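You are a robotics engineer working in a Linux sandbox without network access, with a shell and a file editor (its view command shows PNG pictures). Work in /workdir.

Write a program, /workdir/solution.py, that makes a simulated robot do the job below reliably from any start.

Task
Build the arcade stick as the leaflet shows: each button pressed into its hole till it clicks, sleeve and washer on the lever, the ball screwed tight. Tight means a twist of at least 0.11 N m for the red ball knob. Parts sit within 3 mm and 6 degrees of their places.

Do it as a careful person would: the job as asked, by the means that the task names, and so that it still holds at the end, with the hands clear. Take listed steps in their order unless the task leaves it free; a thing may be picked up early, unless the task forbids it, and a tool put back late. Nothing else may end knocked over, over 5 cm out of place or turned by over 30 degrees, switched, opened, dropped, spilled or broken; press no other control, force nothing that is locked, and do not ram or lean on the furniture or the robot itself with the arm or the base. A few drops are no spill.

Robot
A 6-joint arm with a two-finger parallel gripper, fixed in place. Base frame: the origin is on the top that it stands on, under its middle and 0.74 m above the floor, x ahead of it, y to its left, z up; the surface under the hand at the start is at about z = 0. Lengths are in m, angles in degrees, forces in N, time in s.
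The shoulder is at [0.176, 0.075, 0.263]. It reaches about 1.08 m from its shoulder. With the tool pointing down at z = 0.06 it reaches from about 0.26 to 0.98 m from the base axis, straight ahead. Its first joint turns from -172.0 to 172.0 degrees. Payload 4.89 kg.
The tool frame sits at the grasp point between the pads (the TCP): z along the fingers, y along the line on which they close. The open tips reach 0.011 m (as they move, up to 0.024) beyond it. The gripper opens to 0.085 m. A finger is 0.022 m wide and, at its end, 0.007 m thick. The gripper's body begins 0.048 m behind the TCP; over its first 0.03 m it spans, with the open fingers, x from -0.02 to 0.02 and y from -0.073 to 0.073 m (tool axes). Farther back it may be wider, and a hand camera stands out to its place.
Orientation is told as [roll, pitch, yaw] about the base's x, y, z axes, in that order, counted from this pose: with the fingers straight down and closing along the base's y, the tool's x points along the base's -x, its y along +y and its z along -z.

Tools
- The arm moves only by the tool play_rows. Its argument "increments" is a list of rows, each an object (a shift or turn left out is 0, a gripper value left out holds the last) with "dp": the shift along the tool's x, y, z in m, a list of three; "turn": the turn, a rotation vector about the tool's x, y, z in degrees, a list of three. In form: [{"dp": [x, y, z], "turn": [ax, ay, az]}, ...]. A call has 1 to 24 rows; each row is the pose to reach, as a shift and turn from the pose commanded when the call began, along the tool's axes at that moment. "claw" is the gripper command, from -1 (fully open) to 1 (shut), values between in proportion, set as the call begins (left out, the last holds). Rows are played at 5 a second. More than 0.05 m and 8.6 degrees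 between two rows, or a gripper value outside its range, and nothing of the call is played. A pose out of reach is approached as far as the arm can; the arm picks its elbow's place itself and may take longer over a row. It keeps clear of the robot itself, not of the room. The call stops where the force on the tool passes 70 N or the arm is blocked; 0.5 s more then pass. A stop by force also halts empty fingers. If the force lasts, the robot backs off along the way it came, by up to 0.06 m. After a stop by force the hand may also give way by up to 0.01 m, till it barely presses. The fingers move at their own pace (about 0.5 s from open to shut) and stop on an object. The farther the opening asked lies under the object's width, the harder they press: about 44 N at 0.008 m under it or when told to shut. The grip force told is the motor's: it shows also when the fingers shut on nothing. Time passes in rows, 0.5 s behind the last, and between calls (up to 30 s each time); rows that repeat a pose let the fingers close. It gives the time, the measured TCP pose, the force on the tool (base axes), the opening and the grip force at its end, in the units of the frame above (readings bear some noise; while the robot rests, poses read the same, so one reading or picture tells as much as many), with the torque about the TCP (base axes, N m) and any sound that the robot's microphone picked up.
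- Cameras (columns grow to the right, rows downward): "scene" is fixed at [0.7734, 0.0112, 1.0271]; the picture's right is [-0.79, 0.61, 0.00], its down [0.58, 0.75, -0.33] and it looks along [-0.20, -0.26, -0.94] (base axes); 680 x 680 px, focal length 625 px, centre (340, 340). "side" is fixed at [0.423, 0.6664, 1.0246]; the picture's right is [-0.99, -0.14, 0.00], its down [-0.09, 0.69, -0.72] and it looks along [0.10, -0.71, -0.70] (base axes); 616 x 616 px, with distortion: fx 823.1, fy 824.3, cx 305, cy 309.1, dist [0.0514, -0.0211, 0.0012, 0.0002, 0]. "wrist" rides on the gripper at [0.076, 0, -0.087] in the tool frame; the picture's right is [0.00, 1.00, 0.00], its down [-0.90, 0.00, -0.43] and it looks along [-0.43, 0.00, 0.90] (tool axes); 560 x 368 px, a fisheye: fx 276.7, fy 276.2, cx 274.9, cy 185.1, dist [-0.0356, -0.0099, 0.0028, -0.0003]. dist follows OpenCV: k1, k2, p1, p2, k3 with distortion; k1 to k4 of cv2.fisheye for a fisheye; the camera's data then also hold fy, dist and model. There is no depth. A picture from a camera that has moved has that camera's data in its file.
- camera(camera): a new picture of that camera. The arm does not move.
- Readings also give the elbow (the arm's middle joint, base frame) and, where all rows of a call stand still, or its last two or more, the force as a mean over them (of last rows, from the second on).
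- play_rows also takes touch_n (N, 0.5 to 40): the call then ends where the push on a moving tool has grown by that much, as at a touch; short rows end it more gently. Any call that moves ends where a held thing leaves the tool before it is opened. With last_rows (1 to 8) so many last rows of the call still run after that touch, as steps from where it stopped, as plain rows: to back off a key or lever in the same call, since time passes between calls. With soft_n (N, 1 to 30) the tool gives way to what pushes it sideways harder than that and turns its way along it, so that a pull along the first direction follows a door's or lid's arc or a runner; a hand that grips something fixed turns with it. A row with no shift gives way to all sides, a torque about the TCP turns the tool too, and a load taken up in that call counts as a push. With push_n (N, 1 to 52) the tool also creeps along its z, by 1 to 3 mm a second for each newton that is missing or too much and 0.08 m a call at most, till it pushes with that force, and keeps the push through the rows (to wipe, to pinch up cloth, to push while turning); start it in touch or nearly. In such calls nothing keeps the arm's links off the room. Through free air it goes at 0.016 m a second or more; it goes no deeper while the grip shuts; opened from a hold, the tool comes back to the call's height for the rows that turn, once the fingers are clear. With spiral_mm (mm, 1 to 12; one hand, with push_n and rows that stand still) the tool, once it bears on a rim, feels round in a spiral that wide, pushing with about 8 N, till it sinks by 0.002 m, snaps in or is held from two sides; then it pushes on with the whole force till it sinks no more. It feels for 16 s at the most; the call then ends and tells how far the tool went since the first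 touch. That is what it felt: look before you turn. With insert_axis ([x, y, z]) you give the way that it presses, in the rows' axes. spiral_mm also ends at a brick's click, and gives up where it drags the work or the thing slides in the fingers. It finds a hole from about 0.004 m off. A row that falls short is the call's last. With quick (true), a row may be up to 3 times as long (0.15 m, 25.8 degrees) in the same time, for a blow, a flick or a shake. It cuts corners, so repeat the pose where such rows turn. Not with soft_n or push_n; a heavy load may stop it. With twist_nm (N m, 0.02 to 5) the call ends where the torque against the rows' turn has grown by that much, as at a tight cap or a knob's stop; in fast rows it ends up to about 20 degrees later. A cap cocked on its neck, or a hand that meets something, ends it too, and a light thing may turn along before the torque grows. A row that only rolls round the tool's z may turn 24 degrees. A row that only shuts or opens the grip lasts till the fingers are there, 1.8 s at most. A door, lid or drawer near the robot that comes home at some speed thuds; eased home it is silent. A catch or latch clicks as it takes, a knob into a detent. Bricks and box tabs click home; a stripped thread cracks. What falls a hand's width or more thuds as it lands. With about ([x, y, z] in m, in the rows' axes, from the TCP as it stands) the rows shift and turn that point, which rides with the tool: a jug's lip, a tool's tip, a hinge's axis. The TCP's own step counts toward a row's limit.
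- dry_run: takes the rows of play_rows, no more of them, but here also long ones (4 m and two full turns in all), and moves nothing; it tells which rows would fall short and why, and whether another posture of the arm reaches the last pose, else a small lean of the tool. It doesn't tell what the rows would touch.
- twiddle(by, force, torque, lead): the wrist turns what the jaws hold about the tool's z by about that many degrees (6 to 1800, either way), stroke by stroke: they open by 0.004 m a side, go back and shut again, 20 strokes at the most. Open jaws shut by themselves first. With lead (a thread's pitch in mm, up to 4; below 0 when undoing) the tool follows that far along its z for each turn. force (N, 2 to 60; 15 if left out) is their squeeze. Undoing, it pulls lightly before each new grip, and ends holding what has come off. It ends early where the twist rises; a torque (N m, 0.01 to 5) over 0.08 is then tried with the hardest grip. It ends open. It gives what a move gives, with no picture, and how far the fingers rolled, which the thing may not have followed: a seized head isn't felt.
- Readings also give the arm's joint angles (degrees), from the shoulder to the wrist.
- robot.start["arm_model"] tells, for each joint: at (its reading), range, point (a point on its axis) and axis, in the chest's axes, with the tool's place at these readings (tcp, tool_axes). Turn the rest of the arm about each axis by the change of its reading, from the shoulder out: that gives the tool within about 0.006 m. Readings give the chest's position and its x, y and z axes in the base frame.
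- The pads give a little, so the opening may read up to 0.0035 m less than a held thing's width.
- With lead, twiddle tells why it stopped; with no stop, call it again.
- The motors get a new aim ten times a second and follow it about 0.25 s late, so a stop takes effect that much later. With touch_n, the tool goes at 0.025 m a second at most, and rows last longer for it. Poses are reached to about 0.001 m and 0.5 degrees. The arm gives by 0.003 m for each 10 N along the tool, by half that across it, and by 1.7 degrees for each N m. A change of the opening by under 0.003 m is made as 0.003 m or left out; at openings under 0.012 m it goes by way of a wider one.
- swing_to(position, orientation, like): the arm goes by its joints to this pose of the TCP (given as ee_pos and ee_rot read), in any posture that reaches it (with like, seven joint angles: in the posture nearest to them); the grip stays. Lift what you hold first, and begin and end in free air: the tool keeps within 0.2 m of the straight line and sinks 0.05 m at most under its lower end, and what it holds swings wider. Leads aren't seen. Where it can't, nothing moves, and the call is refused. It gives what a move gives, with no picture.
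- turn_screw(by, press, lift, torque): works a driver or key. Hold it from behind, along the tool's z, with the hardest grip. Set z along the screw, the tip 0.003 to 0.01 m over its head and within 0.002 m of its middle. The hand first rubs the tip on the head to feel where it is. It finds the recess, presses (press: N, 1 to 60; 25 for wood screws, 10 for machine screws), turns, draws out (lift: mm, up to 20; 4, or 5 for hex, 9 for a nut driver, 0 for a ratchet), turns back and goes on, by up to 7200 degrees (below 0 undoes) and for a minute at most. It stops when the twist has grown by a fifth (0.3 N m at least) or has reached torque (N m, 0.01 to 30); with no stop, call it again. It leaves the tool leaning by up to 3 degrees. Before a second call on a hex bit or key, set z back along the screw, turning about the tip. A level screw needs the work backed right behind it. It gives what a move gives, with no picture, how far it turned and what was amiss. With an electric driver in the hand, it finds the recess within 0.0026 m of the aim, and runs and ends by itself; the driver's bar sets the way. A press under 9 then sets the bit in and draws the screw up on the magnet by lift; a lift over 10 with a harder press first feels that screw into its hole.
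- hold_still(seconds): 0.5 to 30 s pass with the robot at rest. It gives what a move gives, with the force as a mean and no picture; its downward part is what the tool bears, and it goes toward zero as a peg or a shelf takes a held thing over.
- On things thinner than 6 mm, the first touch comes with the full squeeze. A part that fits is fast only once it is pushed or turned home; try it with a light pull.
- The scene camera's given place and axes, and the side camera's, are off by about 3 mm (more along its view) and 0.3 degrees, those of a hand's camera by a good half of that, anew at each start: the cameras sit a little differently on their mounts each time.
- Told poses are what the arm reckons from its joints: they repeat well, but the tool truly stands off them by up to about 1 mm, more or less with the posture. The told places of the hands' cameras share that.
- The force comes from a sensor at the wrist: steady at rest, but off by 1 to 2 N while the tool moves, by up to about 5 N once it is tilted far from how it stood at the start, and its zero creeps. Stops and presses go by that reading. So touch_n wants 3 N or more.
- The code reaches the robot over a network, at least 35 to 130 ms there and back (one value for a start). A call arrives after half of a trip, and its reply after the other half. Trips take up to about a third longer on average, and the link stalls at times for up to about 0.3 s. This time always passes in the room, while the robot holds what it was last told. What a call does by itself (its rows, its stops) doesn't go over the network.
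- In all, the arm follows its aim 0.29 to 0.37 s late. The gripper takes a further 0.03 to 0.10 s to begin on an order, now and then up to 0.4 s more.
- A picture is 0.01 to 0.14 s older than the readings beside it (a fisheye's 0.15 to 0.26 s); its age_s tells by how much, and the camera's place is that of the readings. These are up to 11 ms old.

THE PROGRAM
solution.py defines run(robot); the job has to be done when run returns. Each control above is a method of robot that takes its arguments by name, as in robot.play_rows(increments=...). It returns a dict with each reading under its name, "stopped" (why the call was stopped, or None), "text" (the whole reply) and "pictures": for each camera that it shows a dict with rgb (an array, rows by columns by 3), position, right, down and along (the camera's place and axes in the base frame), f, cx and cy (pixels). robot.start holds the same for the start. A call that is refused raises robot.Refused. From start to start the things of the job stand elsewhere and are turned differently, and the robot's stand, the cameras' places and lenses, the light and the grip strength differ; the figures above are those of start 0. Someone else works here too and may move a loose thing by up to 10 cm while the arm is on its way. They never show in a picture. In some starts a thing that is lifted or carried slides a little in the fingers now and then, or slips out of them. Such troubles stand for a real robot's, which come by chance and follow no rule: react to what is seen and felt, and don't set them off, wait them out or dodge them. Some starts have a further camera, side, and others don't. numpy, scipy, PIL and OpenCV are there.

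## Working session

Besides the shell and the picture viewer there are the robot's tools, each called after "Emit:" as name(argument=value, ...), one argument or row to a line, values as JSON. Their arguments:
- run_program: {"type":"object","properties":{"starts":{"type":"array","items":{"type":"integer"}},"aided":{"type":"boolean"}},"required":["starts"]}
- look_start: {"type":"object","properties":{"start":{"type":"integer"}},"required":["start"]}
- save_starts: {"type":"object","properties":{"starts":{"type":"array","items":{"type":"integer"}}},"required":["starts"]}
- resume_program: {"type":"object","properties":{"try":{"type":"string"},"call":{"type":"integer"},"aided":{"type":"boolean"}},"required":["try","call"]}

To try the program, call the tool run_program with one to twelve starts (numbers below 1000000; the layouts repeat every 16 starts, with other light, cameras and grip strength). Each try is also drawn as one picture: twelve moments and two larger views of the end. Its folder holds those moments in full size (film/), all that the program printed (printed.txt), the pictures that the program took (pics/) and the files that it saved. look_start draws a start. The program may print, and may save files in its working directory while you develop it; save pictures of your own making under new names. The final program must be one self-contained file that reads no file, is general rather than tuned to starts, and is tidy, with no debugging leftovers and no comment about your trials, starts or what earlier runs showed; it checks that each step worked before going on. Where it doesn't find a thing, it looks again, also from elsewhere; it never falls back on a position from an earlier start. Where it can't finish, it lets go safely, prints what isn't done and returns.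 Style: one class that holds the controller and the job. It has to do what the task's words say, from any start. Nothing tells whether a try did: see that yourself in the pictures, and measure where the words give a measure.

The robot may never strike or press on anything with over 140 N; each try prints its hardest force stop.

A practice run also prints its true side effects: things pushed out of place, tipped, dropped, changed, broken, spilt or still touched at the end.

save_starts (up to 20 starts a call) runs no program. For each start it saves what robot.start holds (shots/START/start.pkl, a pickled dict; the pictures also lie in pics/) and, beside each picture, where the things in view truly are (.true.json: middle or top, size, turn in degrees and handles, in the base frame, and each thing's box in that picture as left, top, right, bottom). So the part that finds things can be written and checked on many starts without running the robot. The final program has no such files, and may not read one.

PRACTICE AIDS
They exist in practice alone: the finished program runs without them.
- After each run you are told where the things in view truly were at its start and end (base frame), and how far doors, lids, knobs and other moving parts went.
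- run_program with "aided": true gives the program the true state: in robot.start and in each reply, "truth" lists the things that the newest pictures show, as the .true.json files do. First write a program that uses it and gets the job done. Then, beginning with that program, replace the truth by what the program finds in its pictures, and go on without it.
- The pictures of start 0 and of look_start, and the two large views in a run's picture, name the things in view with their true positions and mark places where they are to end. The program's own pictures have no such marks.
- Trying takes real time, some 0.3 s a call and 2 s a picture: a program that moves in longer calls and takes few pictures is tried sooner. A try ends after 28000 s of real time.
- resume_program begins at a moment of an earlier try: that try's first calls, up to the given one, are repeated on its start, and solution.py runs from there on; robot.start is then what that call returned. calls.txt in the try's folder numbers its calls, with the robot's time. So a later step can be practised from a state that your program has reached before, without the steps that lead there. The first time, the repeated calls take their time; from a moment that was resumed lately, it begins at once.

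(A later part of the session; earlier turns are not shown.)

```bash
cd /workdir && cat src/a_head.py
```

```text
"""Builds the arcade stick of the leaflet: ten buttons, then sleeve, washer and ball.

Lengths are in metres and angles in degrees. A pose is a position and a matrix whose
columns are its axes, both in the robot's base frame.
"""
import itertools
from types import SimpleNamespace as Record

import cv2
import numpy as np
from scipy import ndimage
from scipy.optimize import least_squares
from scipy.spatial.transform import Rotation

MM = 0.001
X, Y, UP = np.eye(3)
DOWN = np.diag([-1.0, 1.0, -1.0])

# The kit. Places are told from the middle of the panel, with y towards the leaflet.
LEAFLET_PLAN = [
    ("white", 50, 70), ("orange", 90, 70),
    ("red", -8, 10), ("blue", 32, 24), ("yellow", 72, 24), ("green", 112, 18),
    ("yellow", -13, -31), ("green", 27, -17), ("red", 67, -17), ("blue", 107, -23),
]
HOLES = np.array([[x, y, 0] for _, x, y in LEAFLET_PLAN]) * MM
HOLE_RADII = np.array([12.5] * 2 + [15.5] * 8) * MM
LEVER = np.array([-88, -5, 0]) * MM
LEVER_HEIGHT, RING_RADIUS = 33 * MM, 30 * MM
LABEL = np.array([[-136, -85.5], [-46, -85.5], [-58, -68.3], [-136, -68.3]]) * MM
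BOARD_TOP, PANEL_TOP = 9 * MM, 64 * MM
CASE_HALF = np.array([145, 95, 27.5]) * MM
BOARD_HALF = np.array([320, 155, 4.5]) * MM
SHEET_HALF = np.array([210, 150, 2]) * MM
SHEET_LEAN = 61.0
BOARD_BEHIND, SHEET_BEHIND = 50 * MM, 306 * MM
PEGS = np.array([[-200, 35, 0], [-200, 100, 0], [262, 35, 0]]) * MM  # from the board's middle


def make_shape(pieces, hold, depth, lying):
    """A turned part, from convex pieces of (height, radius) in mm about its middle.

    The pads take it at the height `hold`, that is `depth` behind their tips. On its side it
    rests with its axis `lying` degrees off upright.
    """
    pieces = [np.array(piece) * MM for piece in pieces]
    half, radius = np.vstack(pieces).max(axis=0)
    return Record(pieces=pieces, half=half, radius=radius, hold=hold * MM, depth=depth * MM,
                  lying=lying)


def button_shape(rim):
    return make_shape([[(-16, rim - 3.5), (-14.5, rim - 2.2), (6, rim - 2.2)],
                       [(6, rim), (9, rim), (10, rim - 1)],
                       [(10, rim - 4), (14.5, rim - 4.5), (16, rim - 8)]], 8, 7, 83)


BUTTON, SMALL_BUTTON = button_shape(17), button_shape(14)
SLEEVE = make_shape([[(-11.5, 7), (11.5, 7)]], 6, 8, 90)
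WASHER = make_shape([[(-1.2, 19), (1.2, 19)]], 0, 5, 0)
BALL = make_shape([[(17.5 * np.cos(a), 17.5 * np.sin(a)) for a in np.radians(np.linspace(0, 151, 14))]],
                  0, 11, 90)
SHAPES = {"white": SMALL_BUTTON, "orange": SMALL_BUTTON, "red": BUTTON, "blue": BUTTON,
          "yellow": BUTTON, "green": BUTTON, "sleeve": SLEEVE, "washer": WASHER, "ball": BALL}
BORES = {"sleeve": 4.8 * MM, "washer": 8.2 * MM}
# Middle hue, half width of the hues and least saturation.
HUES = {"red": (356, 15, 0.52), "ball": (356, 15, 0.52), "orange": (27, 12, 0.68), "yellow": (54, 13, 0.58),
        "green": (138, 24, 0.52), "blue": (229, 14, 0.58)}
COLOUR_AXES = np.array([[0.33, 0.33, 0.33], [0.7, -0.7, 0], [0.4, 0.4, -0.8]], np.float32).T

# The arm, its stand and its hand.
SHOULDER = np.array([0.06, 0.0, 0.263])
UPPER_ARM, FOREARM, WRIST_SIDE, WRIST_NECK, HAND = 0.425, 0.392, 0.134, 0.1, 0.2421
JOINT_LOW = np.array([-169, -70, 8, -60, 22, -174])
JOINT_HIGH = np.array([169, 110, 162, 210, 158, 174])
STAND_MIDDLE, STAND_HALF = np.array([0.012, -0.045, 0.085]), np.array([0.15, 0.178, 0.017])
POLE = np.array([-0.085, -0.168, 0.6])
LENS = np.array([0.076, 0.0, -0.087])
FULL_GAP = 0.085


def turn(axis, angle):
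    """The rotation by an angle about an axis; a stack of them for many angles."""
    return Rotation.from_rotvec(np.multiply.outer(np.radians(angle), axis)).as_matrix()


def unit(vectors):
    return vectors / (np.linalg.norm(vectors, axis=-1, keepdims=True) + 1e-12)


def angle_between(a, b):
    return np.degrees(np.arccos(np.clip(np.sum(unit(a) * unit(b), axis=-1), -1, 1)))


def frame_along(axis):
    """The frame that the shortest turn gives whose z is the axis."""
    hinge = np.cross(UP, axis)
    return turn(unit(hinge) if np.linalg.norm(hinge) > 1e-9 else X, angle_between(UP, axis))


def circle(radius, count):
    angles = np.arange(count) * 2 * np.pi / count
    return radius * np.stack([np.cos(angles), np.sin(angles), 0 * angles], axis=1)


def corners(low, high):
    return np.array(list(itertools.product(*zip(low, high))))


# ---------------------------------------------------------------- the arm's geometry

def solve_arm(position, axes, spare=5):
    """Joint angles for tool poses, elbow up; NaN where a joint has less than `spare` left."""
    wrist = position - HAND * axes[..., 2] - SHOULDER
    with np.errstate(invalid="ignore", divide="ignore"):
        heading = (np.arctan2(wrist[..., 1], wrist[..., 0])
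                   - np.arcsin(WRIST_SIDE / np.hypot(wrist[..., 0], wrist[..., 1])))
        ahead = np.stack([np.cos(heading), np.sin(heading), 0 * heading], axis=-1)
        side = np.cross(UP, ahead)
        neck = unit(np.cross(axes[..., 2], side))
        end = wrist - WRIST_NECK * neck
        out, rise = np.sum(end * ahead, axis=-1), end[..., 2]
        elbow = np.arccos((out ** 2 + rise ** 2 - UPPER_ARM ** 2 - FOREARM ** 2)
                          / (2 * UPPER_ARM * FOREARM))
        lift = np.arctan2(out, rise) - np.arctan2(FOREARM * np.sin(elbow),
                                                  UPPER_ARM + FOREARM * np.cos(elbow))
        pitch = lift + elbow - np.arctan2(-neck[..., 2], np.sum(neck * ahead, axis=-1))
        swing = np.arccos(np.sum(axes[..., 2] * side, axis=-1))
        roll = np.arctan2(np.sum(axes[..., 1] * neck, axis=-1), -np.sum(axes[..., 0] * neck, axis=-1))
    joints = np.degrees(np.stack([heading, lift, elbow, pitch, swing, roll], axis=-1))
    allowed = (joints >= JOINT_LOW + spare) & (joints <= JOINT_HIGH - spare)
    return np.where(allowed.all(axis=-1, keepdims=True), joints, np.nan)


def arm_chain(joints):
    """The tool's poses for rows of joint angles, and the centres of balls that cover the links."""
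    heading, lift, elbow, pitch, swing, roll = np.radians(joints).T[..., None]
    ahead = np.cos(heading) * X + np.sin(heading) * Y
    side = np.cross(UP, ahead)
    knee = SHOULDER + UPPER_ARM * (np.sin(lift) * ahead + np.cos(lift) * UP)
    end = knee + FOREARM * (np.sin(lift + elbow) * ahead + np.cos(lift + elbow) * UP)
    neck = np.cos(lift + elbow - pitch) * ahead - np.sin(lift + elbow - pitch) * UP
    z = np.cos(swing) * side + np.sin(swing) * np.cross(side, neck)
    x = -np.cos(roll) * neck - np.sin(roll) * np.cross(z, neck)
    wrist = end + WRIST_SIDE * side + WRIST_NECK * neck
    links = [end + share * (knee - end) for share in np.linspace(0.12, 0.9, 7)]
    links += [end + offset * side for offset in (-0.012, 0.04, 0.09)]
    links += [wrist - offset * neck for offset in (0.12, 0.06)] + [wrist - 0.02 * z, wrist + 0.03 * z]
    return wrist + HAND * z, np.stack([x, np.cross(z, x), z], axis=-1), np.stack(links, axis=1)


def tip_reach(gap):
    """How far the fingertips stand beyond the grasp point at an opening."""
    return np.interp(gap, [0, 0.014, 0.034, 0.05, 0.07, 0.085],
                     [0.024, 0.0242, 0.0232, 0.021, 0.0163, 0.011])


def hand_balls(gap):
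    """Balls (x, y, z, radius in tool axes) that cover the gripper and its camera."""
    tip, pad = tip_reach(gap), gap / 2
    finger = [(x, pad + y, tip - back, 0.0015) for x in (-0.01, -0.005, 0, 0.005, 0.01)
              for y in (0.001, 0.006) for back in (0.001, 0.007, 0.013)]
    finger += [(x, pad + radius, tip - back, radius + 0.001) for x in (-0.007, 0.007)
               for back, radius in ((0.02, 0.004), (0.027, 0.006), (0.035, 0.007))]
    knuckle, root = np.array([pad + 0.02, tip - 0.052]), np.array([0.052 + 0.1 * gap, -0.075])
    finger += [(x, *(knuckle + share * (root - knuckle)), 0.014)
               for x in (-0.007, 0.007) for share in (0, 0.33, 0.67, 1)]
    finger += [(x, pad + 0.007, tip - 0.046, 0.009) for x in (-0.012, 0.012)]
    finger += [(0, pad / 2 + 0.012, -0.05, 0.022), (0, 0.04, -0.088, 0.025)]
    body = [(0, 0, z, 0.044) for z in (-0.105, -0.135, -0.17)]
    body += [(0.081, y, -0.102, 0.027) for y in (-0.01, 0.01)] + [(0.055, 0, -0.125, 0.028)]
    body += [(-0.046, 0, z, 0.028) for z in (-0.098, -0.124)]
    return np.vstack([finger, np.array(finger) * [1, -1, 1, 1], body])


def solid_distance(solid, points):
    """Signed distance to a box (three half sizes) or a cylinder (radius and half length)."""
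    local = np.abs((points - solid.centre) @ solid.axes)
    if len(solid.half) == 2:
        local = np.stack([np.hypot(local[..., 0], local[..., 1]), local[..., 2]], axis=-1)
    beyond = local - solid.half
    return np.linalg.norm(np.maximum(beyond, 0), axis=-1) + np.minimum(beyond.max(axis=-1), 0)


def make_solid(centre, axes, *half):
    return Record(centre=np.asarray(centre, float), axes=axes, half=np.array(half))


def make_part(name, centre, axis=UP):
    return Record(name=name, shape=SHAPES[name], centre=np.asarray(centre, float), axis=axis)


def part_solid(part):
    return make_solid(part.centre, frame_along(part.axis), part.shape.radius, part.shape.half)


def rest_height(shape, axis):
    """How high a part's middle is above the surface on which it rests with this axis."""
    heights, radii = np.vstack(shape.pieces).T
    return np.max(radii * np.hypot(axis[0], axis[1]) - heights * axis[2])
```

```bash
cd /workdir && cat src/b_vision.py
```

```text
# ---------------------------------------------------------------- pictures

def make_view(picture, error=(0,) * 6):
    """A picture with its camera, corrected by a shift and a turn (radians) in the camera's axes."""
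    left, _, right = np.linalg.svd(np.column_stack([picture[key] for key in ("right", "down", "along")]))
    rgb = cv2.GaussianBlur(np.asarray(picture["rgb"], np.float32), (0, 0), 0.7)
    view = Record(rgb=rgb, tone=np.log(rgb + 15), origin=np.array(picture["position"], float),
                  axes=left @ right, focal=np.array([picture["f"], picture.get("fy", picture["f"])]),
                  middle=np.array([picture["cx"], picture["cy"]]) - 0.5,
                  fisheye=np.array(picture["dist"]) if picture.get("model") == "fisheye" else None,
                  clear=np.pad(np.ones(np.subtract(rgb.shape[:2], 6), np.float32), 3))
    if view.fisheye is not None:
        rows, columns = np.indices(view.clear.shape)
        view.clear[np.hypot(columns - view.middle[0], rows - view.middle[1]) > 0.95 * view.focal[0]] = 0
    return corrected(view, np.asarray(error, float))


def corrected(view, error):
    return Record(**{**vars(view), "origin": view.origin + view.axes @ error[:3], "clear": view.clear.copy(),
                     "axes": view.axes @ Rotation.from_rotvec(error[3:]).as_matrix()})


def project(view, points):
    local = (points - view.origin) @ view.axes
    if view.fisheye is None:
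        return local[..., :2] / np.maximum(local[..., 2:], 0.02) * view.focal + view.middle
    off_axis = np.linalg.norm(local[..., :2], axis=-1, keepdims=True) + 1e-12
    angle = np.arctan2(off_axis, local[..., 2:])
    bent = angle * np.polyval(np.r_[view.fisheye[::-1], 1], np.minimum(angle, 1.6) ** 2)
    return local[..., :2] / off_axis * bent * view.focal + view.middle


def sample(image, pixels):
    """The image's values at an array of pixels; zero outside it."""
    flat = np.asarray(pixels, np.float32).reshape(-1, 2)
    padded = np.pad(flat, ((0, -len(flat) % 1000 + 1000), (0, 0))).reshape(-1, 1000, 2)
    values = cv2.remap(image, padded, None, cv2.INTER_LINEAR).reshape(-1, *image.shape[2:])
    return values[:len(flat)].reshape(*pixels.shape[:-1], *image.shape[2:])


def hidden(view, bodies, margin=2):
    """A copy of a view in which convex bodies, each given by its corners, count as not seen."""
    view = corrected(view, np.zeros(6))
    for points in bodies:
        if len(points) <= 8:
            points = np.vstack([np.linspace(a, b, 9) for a, b in itertools.combinations(points, 2)])
        hull = cv2.convexHull(np.round(project(view, points)).astype(np.int32))
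        cv2.fillConvexPoly(view.clear, hull, 0)
        cv2.polylines(view.clear, [hull], True, 0, 2 * margin + 1)
    return view


def box_points(solid):
    return solid.centre + corners(-solid.half, solid.half) @ solid.axes.T


def piece_points(part, count=32):
    """The corners of each convex piece of a part."""
    frame = frame_along(part.axis)
    return [part.centre + np.vstack([circle(radius, count) + height * UP for height, radius in piece]) @ frame.T
            for piece in part.shape.pieces]


def hand_bodies(gap):
    """Convex bodies, in tool axes, that cover what the hand camera sees of the gripper."""
    tip, pad = tip_reach(gap), gap / 2
    finger = [corners([-0.011, pad, tip - 0.04], [0.011, pad + 0.0075, tip]),
              corners([-0.008, pad, tip - 0.04], [0.008, pad + 0.014, tip - 0.013]),
              corners([-0.02, pad - 0.001, -0.08], [0.02, pad + 0.04, tip - 0.038])]
    palm = corners([-0.02, -0.07, -0.08], [0.02, 0.07, tip - 0.058])
    return finger + [body * [1, -1, 1] for body in finger] + [palm]


def colour_map(view, name):
    """How well each pixel fits the colour of a part, from 0 to 1."""
    hue, saturation, value = cv2.split(cv2.cvtColor(np.minimum(view.rgb / 255, 1), cv2.COLOR_RGB2HSV))
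    middle, width, least = HUES[name]
    off = np.abs((hue - middle + 180) % 360 - 180)
    return (np.clip((width - off) / 5 + 0.5, 0, 1) * np.clip((saturation - least) / 0.12 + 0.5, 0, 1)
            * np.clip(value / 0.06 - 1, 0, 1))


def paleness(view):
    return view.tone.min(axis=2)


def greenness(view):
    return 2 * (view.tone[..., 1] - view.tone[..., 0])


def find_edges(view, pixels, normals, reach, kind="step"):
    """Looks along normals for a colour step, a rise in brightness or a dark line.

    Gives the offsets in pixels, and weights from 0 (nothing there) to 1; NaN where it is hidden.
    """
    steps = np.arange(-reach - 2, reach + 2.01, 0.5)
    across = normals[:, None, ::-1] * [1, -1]
    line = pixels[:, None] + steps[:, None] * normals[:, None]
    strips = [sample(view.rgb, line + shift * across) for shift in (-1, 0, 1)]
    profile = sum(strips) / 3
    grey = profile.mean(axis=2)
    if kind == "line":
        response = np.minimum(grey[:, :-8], grey[:, 8:]) + (grey[:, :-8] + grey[:, 8:]) / 2 - 2 * grey[:, 4:-4]
    elif kind == "rise":
        response = grey[:, 6:-2] - grey[:, 2:-6]
    else:
        response = (np.linalg.norm((profile[:, 6:-2] - profile[:, 2:-6]) @ COLOUR_AXES, axis=2)
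                    - np.linalg.norm((strips[2] - strips[0])[:, 4:-4] @ COLOUR_AXES, axis=2))
    steps, inner = steps[5:-5], response[:, 1:-1]
    peaks = np.where((inner >= response[:, :-2]) & (inner > response[:, 2:]), np.maximum(inner, 0), 0)
    rows, best = np.arange(len(pixels)), np.argmax(peaks * np.exp(-(steps / reach) ** 2), axis=1)
    before, peak, after = (response[rows, best + shift] for shift in range(3))
    offsets = steps[best] + np.clip(0.25 * (after - before) / (2 * peak - before - after + 1e-6), -0.25, 0.25)
    contrast = peaks[rows, best] / (grey[rows, best + 5] + 25)
    weights = np.clip((contrast - 0.03) / 0.08 if kind == "step" else (contrast - 0.1) / 0.15, 0, 1)
    return offsets, np.where(sample(view.clear, pixels) > 0.99, weights, np.nan)


def outline(view, part):
    """Points on a part's visible edges, their normals in the picture, and which lie on its rim."""
    pieces = piece_points(part)
    pixels = [project(view, piece).astype(np.float32) for piece in pieces]
    hulls = [cv2.convexHull(flat, returnPoints=False)[:, 0] for flat in pixels]
    loops = [(piece[hull], True) for piece, hull in zip(pieces, hulls)]
    facing = part.axis @ unit(view.origin - part.centre)
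    if part.name in BORES and abs(facing) > 0.45:
        end = part.centre + np.sign(facing) * part.shape.half * part.axis
        radii = [BORES[part.name]] + [part.shape.radius] * (part.shape is SLEEVE)
        loops += [(end + circle(radius, 32) @ frame_along(part.axis).T, False) for radius in radii]
    found = []
    for index, (loop, outer) in enumerate(loops):
        loop = np.vstack([loop, loop[:1]])
        flat = project(view, loop)
        lengths = np.r_[0, np.cumsum(np.linalg.norm(np.diff(flat, axis=0), axis=1))]
        marks = np.arange(0, lengths[-1], 2.0)
        points = np.stack([np.interp(marks, lengths, column) for column in loop.T], axis=1)
        normals = unit(np.diff(flat, axis=0))[np.searchsorted(lengths, marks, "right") - 1, ::-1] * [1, -1]
        keep, seen = np.ones(len(points), bool), project(view, points)
        for other in set(range(len(pieces))) - {index} if outer else ():
            polygon = pixels[other][hulls[other]]
            sides = unit(np.roll(polygon, -1, axis=0) - polygon)[:, ::-1] * [1, -1]
            keep &= (seen @ sides.T - np.sum(polygon * sides, axis=1)).max(axis=1) > 0.3
        found.append((points[keep], normals[keep], np.full(keep.sum(), outer)))
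    return [np.concatenate(column) for column in zip(*found)]


def displaced(part, motion):
    """A part shifted, and turned about its middle by a rotation vector in radians."""
    return make_part(part.name, part.centre + motion[:3], Rotation.from_rotvec(motion[3:]).apply(part.axis))


def fit_part(views, part, freedoms, reaches=(3, 2.5, 2)):
    """Fits a part's outline to the edges in views; gives it and the share of the outline that fits.

    Each row of `freedoms` is a motion that the part may make, as large as it is likely to be.
    """
    freedoms, amounts, fitted = np.asarray(freedoms, float), np.zeros(len(freedoms)), part
    for reach in reaches:
        found = []
        for view in views:
            points, normals, _ = outline(view, fitted)
            pixels = project(view, points)
            moves = freedoms[:, None, :3] + np.cross(freedoms[:, None, 3:], points - fitted.centre)
            slopes = np.sum((project(view, points + 0.01 * moves) - pixels) * normals, axis=2).T / 0.01
            found.append((slopes, *find_edges(view, pixels, normals, reach)))
        slopes, offsets, weights = (np.concatenate(column) for column in zip(*found))
        seen = np.isfinite(weights)
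        if seen.sum() < 12:
            return part, 0.0
        slopes, offsets, weights, step = slopes[seen], offsets[seen], weights[seen], 0 * amounts
        for scale in (2.0, 1.0, 0.6, 0.6):
            trust = weights / (1 + ((offsets - slopes @ step) / scale) ** 2)
            step = np.linalg.solve(slopes.T * trust @ slopes + np.eye(len(step)),
                                   slopes.T @ (trust * offsets) - amounts)
        amounts = amounts + step
        fitted = displaced(part, amounts @ freedoms)
    return fitted, float(np.mean(weights * np.exp(-(offsets - slopes @ step) ** 2)))


def slide_match(view, part, colours, span):
    """Slides a part over its surface to where its outline fits best; gives it and a score."""
    points, normals, outer = outline(view, part)
    pixels, normals, outer = project(view, points)[::2], normals[::2], outer[::2]
    slope = (project(view, part.centre + MM * np.array([X, Y])) - project(view, part.centre)) / MM
    steps = np.arange(-span, span + 0.1 * MM, 1.25 * MM)
    shifts = np.stack(np.meshgrid(steps, steps), axis=-1).reshape(-1, 2)
    moved = pixels + (shifts @ slope)[:, None]
    across, along = (np.sum((sample(view.tone, moved + way) - sample(view.tone, moved - way)) ** 2, axis=-1)
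                     for way in (normals, normals[:, ::-1] * [1, -1]))
    scores = (across - along) / (across + along + 0.05)
    if colours is not None:
        scores += outer * (sample(colours, moved - 2 * normals) - sample(colours, moved + 2 * normals))
    scores = np.mean(scores * sample(view.clear, moved), axis=1)
    return displaced(part, np.r_[shifts[np.argmax(scores)], 0, 0, 0, 0]), scores.max()


def border(polygon, spacing):
    """Points along a flat, anticlockwise polygon and the outward normals there."""
    points, normals = [], []
    polygon = np.pad(np.array(polygon, float), ((0, 0), (0, 1)))
    for a, b in zip(polygon, np.roll(polygon, -1, axis=0)):
        count = max(1, int(np.linalg.norm(b - a) / spacing))
        points += [a + (index + 0.5) / count * (b - a) for index in range(count)]
        normals += [np.cross(unit(b - a), UP)] * count
    return np.array(points), np.array(normals)


def rectangle(half, inset=0.0):
    return (half[:2] - inset) * np.array([[1, 1], [-1, 1], [-1, -1], [1, -1]])


def contrast_marks(solid, holes=()):
    """Pairs of points, on and just off the face of a flat thing, in its own axes."""
    points, normals = border(rectangle(solid.half, 2 * MM), 0.035)
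    for hole in holes:
        points = np.vstack([points, HOLES[hole] + circle(HOLE_RADII[hole], 4)])
        normals = np.vstack([normals, -circle(0.5, 4)])
    widths = np.resize([5, 9, 16], len(points))[:, None] * MM
    return np.stack([points - widths * normals, points + widths * normals]) + solid.half[2] * UP


def search_flat(views, solid, marks, channel, span, swing):
    """Shifts and turns a flat thing to where its face stands out most; gives it and how well."""
    images = [channel(view) for view in views]

    def contrasts(poses):
        points = (solid.centre + (poses * [1, 1, 0])[:, None, None]
                  + marks @ (turn(UP, poses[:, 2]) @ solid.axes).transpose(0, 2, 1)[:, None])
        total = seen = 0
        for view, image in zip(views, images):
            pixels = project(view, points)
            values, clear = sample(image, pixels), sample(view.clear, pixels).min(axis=1)
            total = total + np.mean(clear * np.tanh((values[:, 0] - values[:, 1]) / 0.4), axis=1)
            seen = seen + clear.mean(axis=1)
        return total / np.maximum(seen, 0.6)

    step = np.array([0.02, 0.02, 8.0])
    ranges = [np.arange(-(limit // size), limit // size + 1) * size
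              for limit, size in zip((span, span, swing), step)]
    poses = np.array(list(itertools.product(*ranges)))
    around = np.array(list(itertools.product((-1, 0, 1), repeat=3)))
    for kept in (150, 40, 10, 4, 2, 1):
        scores = np.concatenate([contrasts(poses[first:first + 2000]) for first in range(0, len(poses), 2000)])
        best, step = poses[np.argsort(-scores)[:kept]], step / 2
        poses = np.unique((best[:, None] + around * step).reshape(-1, 3).round(6), axis=0)
    return (make_solid(solid.centre + best[0] * [1, 1, 0], turn(UP, best[0, 2]) @ solid.axes, *solid.half),
            scores.max())


def fit_case(views, case, holes, calibrate=False):
    """Fits the case to its empty holes and its print; can find the hand camera's error with it."""
    ring = circle(1, 32)
    edge, edge_normals = border(rectangle(CASE_HALF, 2 * MM), 0.02)
    label, label_normals = border(LABEL, 0.008)
    groups = [(LEVER + circle(RING_RADIUS, 64), circle(1, 64), "line", 1.0),
              (label, label_normals, "rise", 0.5), (edge, -edge_normals, "rise", 0.2)]
    if len(holes):
        groups.append((np.vstack([HOLES[hole] + HOLE_RADII[hole] * ring for hole in holes]),
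                       np.tile(ring, (len(holes), 1)), "rise", 1.0))
    scales = np.r_[0.01, 0.01, 3, 0.5, np.array([2 * MM] * 3 + [0.004] * 3) * calibrate]

    def state(amounts):
        x, y, yaw, bleed, *error = amounts * scales
        return make_solid(case.centre + [x, y, 0], turn(UP, yaw) @ case.axes, *CASE_HALF), bleed, np.array(error)

    def pixels(view, moved, points):
        return project(view, moved.centre + (points + CASE_HALF[2] * UP) @ moved.axes.T)

    def misfit(amounts, matches):
        moved, bleed, error = state(amounts)
        cameras = [corrected(view, error) for view in views]
        return np.concatenate([amounts / 2] + [
            weights * (np.sum((pixels(cameras[index], moved, points) - found) * normals, axis=1)
                       + bleed * (kind == "rise"))
            for index, points, found, normals, weights, kind in matches])

    amounts = np.zeros(10)
    for reach in (9, 4, 2.5):
        (moved, _, error), matches = state(amounts), []
        for (index, view), (points, ways, kind, worth) in itertools.product(enumerate(views), groups):
            view = corrected(view, error)
            flat = pixels(view, moved, points)
            normals = unit(pixels(view, moved, points + MM * np.cross(ways, UP)) - flat)[:, ::-1] * [1, -1]
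            offsets, weights = find_edges(view, flat, normals, reach, kind)
            matches.append((index, points, flat + offsets[:, None] * normals, normals,
                            worth * np.nan_to_num(weights), kind))
        amounts = least_squares(misfit, amounts, args=(matches,), loss="soft_l1", f_scale=0.4, max_nfev=20).x
    moved, _, error = state(amounts)
    return moved, error
```

```bash
cd /workdir && cat src/c_motion.py; ls dev runs shots | head -100
```

```text
class ArcadeBuilder:
    """The controller and the job. A RuntimeError ends one attempt at a step, not the job."""

    def __init__(self, robot):
        self.robot = robot
        self.sounds = ""
        self.read(robot.start)
        self.aim, self.aim_axes = self.position, self.axes
        self.case = self.board = self.sheet = None
        self.loose, self.mounted = [], []
        self.load = None  # the held part, in tool axes
        self.lens_error = np.zeros(6)

    # ------------------------------------------------------------ what is in the way

    def on_case(self, place, height=0.0):
        """The base-frame point at a height over a place on the panel."""
        return self.case.centre + self.case.axes @ place + (CASE_HALF[2] + height) * UP

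    def fixtures(self):
        """The table, the robot's stand and the large things of the job."""
        solids = [make_solid(-UP, np.eye(3), 3, 3, 1), make_solid(STAND_MIDDLE, np.eye(3), *STAND_HALF),
                  make_solid(POLE, np.eye(3), 0.04, 0.5),
                  make_solid(SHOULDER * [1, 1, 0], np.eye(3), 0.085, 0.34)]
        if self.case:
            solids += [self.case, self.board, self.sheet,
                       make_solid(self.on_case(LEVER), np.eye(3), 5 * MM, LEVER_HEIGHT)]
            solids += [make_solid(self.board.centre + self.board.axes @ peg, np.eye(3), 6 * MM, 17 * MM)
                       for peg in PEGS]
        return solids

    def obstacles(self, but=None):
        return self.fixtures() + [part_solid(part) for part in self.loose + self.mounted
                                  if part is not but]

    def floor(self, points):
        """The height of the surface under points: the table, the board or the panel."""
        heights = np.zeros(np.shape(points)[:-1])
        for solid, top in ((self.board, BOARD_TOP), (self.case, PANEL_TOP)):
            local = np.abs((points - solid.centre) @ solid.axes)
            heights = np.where(np.all(local[..., :2] < solid.half[:2], axis=-1), top, heights)
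        return heights

    @staticmethod
    def clearances(joints, gap, solids, load=None):
        """For each row of joint angles, how far arm, hand and load stay from each solid.

        The last column tells how far the hand stays from the arm itself.
        """
        balls = hand_balls(gap)
        if load:
            balls = np.vstack([balls, [*load.centre, np.hypot(load.shape.radius, load.shape.half)]])
        position, axes, links = arm_chain(joints)
        hand = position[:, None] + balls[:, :3] @ axes.transpose(0, 2, 1)
        points = np.concatenate([hand, links], axis=1)
        radii = np.r_[balls[:, 3], [0.053] * links.shape[1]]
        columns = [(solid_distance(solid, points) - radii).min(axis=1) for solid in solids]
        large = balls[:, 3] > 0.012
        apart = np.linalg.norm(hand[:, None, large] - links[:, :8, None], axis=-1)
        columns.append((apart - balls[large, 3] - 0.045).min(axis=(1, 2)))
        return np.stack(columns, axis=1)

    def pose_costs(self, positions, axes, gap, solids, room):
        """A cost for each tool pose: infinite if out of reach or with less room, else low if roomy."""
        joints = solve_arm(positions, axes)
        costs = np.full(len(joints), np.inf)
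        valid = np.isfinite(joints[:, 0])
        if valid.any():
            spare = self.clearances(joints[valid], gap, solids) - room
            crowding = 30 * np.exp(-np.maximum(spare, 0) / (3 * MM)).sum(axis=1)
            effort = np.abs(joints[valid] - self.joints) @ [0.01, 0.01, 0.01, 0.01, 0.01, 0.012]
            costs[valid] = np.where(spare.min(axis=1) > 0, crowding + effort, np.inf)
        return costs

    # ------------------------------------------------------------ moving

    def read(self, reply):
        self.position = np.array(reply["ee_pos"], float)
        self.axes = Rotation.from_euler("xyz", reply["ee_rot"], degrees=True).as_matrix() @ DOWN
        self.joints = np.delete(np.array(reply["joint angles"], float), 2)
        self.gap = reply["finger_gap"]
        self.force = np.array(reply.get("mean force", reply["wrist_force"]), float)
        self.moment = np.array(reply["moment"], float)
        self.sounds += str(reply.get("heard", ""))
        return reply

    def rest(self, seconds=0.5):
        self.read(self.robot.hold_still(seconds=seconds))

    def rows(self, poses):
        return [{"dp": (self.aim_axes.T @ (position - self.aim)).tolist(),
                 "turn": Rotation.from_matrix(self.aim_axes.T @ axes).as_rotvec(degrees=True).tolist()}
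                for position, axes in poses]

    def play(self, poses, **options):
        """Leads the tool through poses; gives the reason if it was stopped on the way."""
        for first in range(0, len(poses), 20):
            batch = poses[first:first + 20]
            stopped = self.read(self.robot.play_rows(increments=self.rows(batch), **options))["stopped"]
            if stopped:
                self.aim, self.aim_axes = self.position, self.axes
                return stopped
            self.aim, self.aim_axes = batch[-1]
        return None

    def line(self, position, axes=None, speed=0.1, **options):
        """Moves the tool along a straight line."""
        twist = Rotation.from_matrix(self.aim_axes.T @ (self.aim_axes if axes is None else axes))
        count = int(max(np.linalg.norm(position - self.aim) * 5 / speed,
                        np.degrees(twist.magnitude()) / 6)) + 1
        return self.play([(self.aim + share * (position - self.aim),
                           self.aim_axes @ Rotation.from_rotvec(share * twist.as_rotvec()).as_matrix())
                          for share in np.arange(1, count + 1) / count], **options)

    def settle(self, position, axes, within=0.35 * MM):
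        """Nudges the aim in free air till the measured pose is the wanted one."""
        for _ in range(4):
            askew = np.degrees(Rotation.from_matrix(self.axes.T @ axes).magnitude())
            if np.linalg.norm((self.position - position) * [1, 1, 0.5]) < within and askew < 0.7:
                break
            self.aim, self.aim_axes = self.position, self.axes
            self.line(position, axes, speed=0.05)

    def set_gap(self, gap):
        self.play([(self.aim, self.aim_axes)], claw=float(np.clip(1 - 2 * gap / FULL_GAP, -1, 1)))

    def roll_to(self, angle, step, sink=0.0, **options):
        """Turns the last joint to an angle, by `step` a row, sinking by `sink` for each full turn."""
        by = angle - self.joints[5]
        count = min(24, int(abs(by) / step) + 1)
        rows = [{"turn": [0, 0, float(part)], "dp": [0, 0, float(sink * part / 360)]}
                for part in by * np.arange(1, count + 1) / count]
        stopped = self.read(self.robot.play_rows(increments=rows, **options))["stopped"]
        self.aim, self.aim_axes = self.position, self.axes
        return stopped

    @staticmethod
    def raised(joints, height):
        """Joint angles with the tool lifted to a height, and drawn in or out if it has to be."""
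        (position,), (axes,), _ = arm_chain(joints[None])
        outward = unit((position - SHOULDER) * [1, 1, 0])
        for shift in (0, -0.02, 0.02, -0.05, 0.05, -0.1, 0.1, -0.2):
            lifted = solve_arm(position + max(0, height - position[2]) * UP + shift * outward, axes, 0)
            if np.isfinite(lifted[0]):
                return lifted
        return joints

    def routes(self, goal):
        """Ways to a posture as lists of postures, the short and low ones first."""
        yield [self.joints, goal]
        for height in (0.11, 0.14, 0.17, 0.21, 0.26, 0.33):
            yield [self.joints, self.raised(self.joints, height), self.raised(goal, height), goal]
        for height, share in itertools.product((0.0, 0.15, 0.25), (0.5, 0, 1)):
            middle = self.joints + share * (goal - self.joints)
            middle[1:5] = 5, 105, 110, 90
            yield [self.joints, self.raised(self.joints, height), middle, self.raised(goal, height), goal]

    def travel(self, position, axes, gap=None):
        """Takes the tool through free air to a pose, and sets the opening on the way if asked."""
        goal = solve_arm(position, axes, 0)
        if np.isnan(goal[0]):
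            raise RuntimeError("a pose is out of reach")
        solids, widest = self.obstacles(), max(self.gap, gap or 0)
        for route in self.routes(goal):
            path = np.vstack([np.linspace(a, b, int(np.abs(b - a).max() / 1.5) + 2)
                              for a, b in zip(route, route[1:])])
            room = self.clearances(path, widest, solids, self.load)
            places = arm_chain(path)[0]
            needed = 0.022
            for end in (0, -1):
                away = np.linalg.norm(places - places[end], axis=1, keepdims=True)
                needed = np.minimum(needed, room[end] - 0.3 * np.abs(room[end]) + 0.15 * away)
            if np.all(room >= needed):
                break
        else:
            raise RuntimeError("there is no clear way")
        poses = []
        for a, b in zip(route, route[1:]):
            places, frames, _ = arm_chain(np.linspace(a, b, 200))
            turns = Rotation.from_matrix(frames[:-1].transpose(0, 2, 1) @ frames[1:]).magnitude()
            steps = np.linalg.norm(np.diff(places, axis=0), axis=1)
            progress = np.r_[0, np.cumsum(np.maximum(steps / 0.04, np.degrees(turns) / 7))]
            marks = np.linspace(0, progress[-1], int(progress[-1]) + 2)[1:]
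            shares = np.r_[np.interp(marks, progress, np.linspace(0, 1, 200)), 1]
            poses += zip(*arm_chain(a + shares[:, None] * (b - a))[:2])
        self.aim, self.aim_axes = (self.aim + self.position) / 2, self.axes
        stopped = self.play(poses, **({} if gap is None else {"claw": 1 - 2 * gap / FULL_GAP}))
        if stopped or np.linalg.norm(self.position - position) > 6 * MM:
            self.aim, self.aim_axes = self.position, self.axes
            raise RuntimeError(stopped or "the arm fell short")

    def cheapest(self, positions, axes, costs):
        """The index of the cheapest pose, or None if none is possible."""
        best = int(np.argmin(costs))
        return best if np.isfinite(costs[best]) else None

    def face(self, target, distance, elevation=80, others=(), gap=0.06):
        """Brings the hand camera to look at a point, from a side unlike the directions `others`."""
        leans = [np.eye(3)] + [turn(hinge, tilt) for hinge in circle(1, 8) for tilt in (14, 28, 42)]
        frames = np.array([lean @ yaw @ DOWN for lean in leans for yaw in turn(UP, np.arange(0, 360, 30))])
        axes = np.repeat(frames, 2, axis=0)
        sights = np.einsum("nij,nj->ni", axes, np.tile(turn(Y, [-6, -19]) @ UP, (len(frames), 1)))
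        positions = target - distance * sights - axes @ LENS
        costs = self.pose_costs(positions, axes, gap, self.obstacles(), 0.014)
        costs += 0.3 * np.abs(90 - angle_between(-sights, UP) - elevation)
        costs += 0.1 * angle_between(axes[..., 2], -UP)
        beams = target - np.linspace(0.02, distance, 16)[:, None, None] * sights
        for solid in self.fixtures()[1:]:
            if solid is not self.board and solid.half.max() > 0.05:
                costs += 1500 * np.maximum(0, 0.022 - solid_distance(solid, beams).min(axis=0))
        for other in others:
            costs += 0.7 * np.maximum(0, 55 - angle_between(sights, other))
        best = self.cheapest(positions, axes, costs)
        if best is None:
            raise RuntimeError("there is no place to look from")
        self.travel(positions[best], axes[best], gap)
        return sights[best]

    def plan_grasp(self, part):
        """The grasp that comes nearest to taking the part from its top, along its axis."""
        shape = part.shape
        standing = angle_between(part.axis, UP) < 10
        ends = (1, -1) if shape is SLEEVE and not standing else (1,)
        slants = np.arange(-48, 49, 6) if standing else np.arange(-140, 141, 7)
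        grasps = []
        for end, yaw, slant in itertools.product(ends, turn(UP, np.arange(0, 360, 15)), slants):
            axes = frame_along(end * part.axis) @ yaw @ DOWN @ turn(Y, slant)
            tilt = angle_between(axes[:, 2], -UP)
            if tilt > 56 or abs(axes[2, 1]) > 0.45:
                continue
            low_side = -np.sign(axes[2, 0])
            for shy, aside in [(0, 0)] if standing else [(0, 0), (2 * MM, 3 * MM), (4 * MM, 7 * MM)]:
                pinch = np.array([aside * low_side, 0, tip_reach(2 * shape.radius) - shape.depth + shy])
                cost = (max(abs(slant), 0 if standing else 38) + 40 * (abs(slant) > 3)
                        + 40 * (abs(slant) > 56) + 0.1 * tilt + 60 * abs(axes[2, 1]) + 4000 * shy)
                grasps.append((part.centre + end * shape.hold * part.axis - axes @ pinch, axes, end, cost))
        positions, axes, ends, costs = map(np.array, zip(*grasps))
        solids, gap = self.obstacles(but=part), 2 * shape.radius + 11 * MM
        for back, opening in ((0, 2 * shape.radius), (0, gap), (0.016, gap), (0.036, gap)):
            left = np.isfinite(costs)
            costs[left] += 0.5 * self.pose_costs(positions[left] - back * axes[left, :, 2], axes[left],
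                                                 opening, solids, 0.7 * MM)
        best = self.cheapest(positions, axes, costs)
        if best is None:
            raise RuntimeError(f"the {part.name} part cannot be grasped where it is")
        return Record(position=positions[best], axes=axes[best], gap=gap, end=ends[best])

dev:
ba.py
base.py
cam.py
data.py
e1.py
e2.py
e3.py
e4.py
e5.py
fake.py
lib.py
mont.py
ov.py
ov2.py
proxy.py
t1.py
v1.py
world.py

runs:
002_start1
004_start0
005_start8
006_start0
007_start0
008_start0
009_start0
010_start15
010_start2
010_start4
010_start7
010_start8
010_start9

shots:
0
1
10
11
12
13
14
15
16
17
18
19
2
20
21
22
23
24
25
26
27
28
29
3
30
31
4
5
6
7
8
9
```

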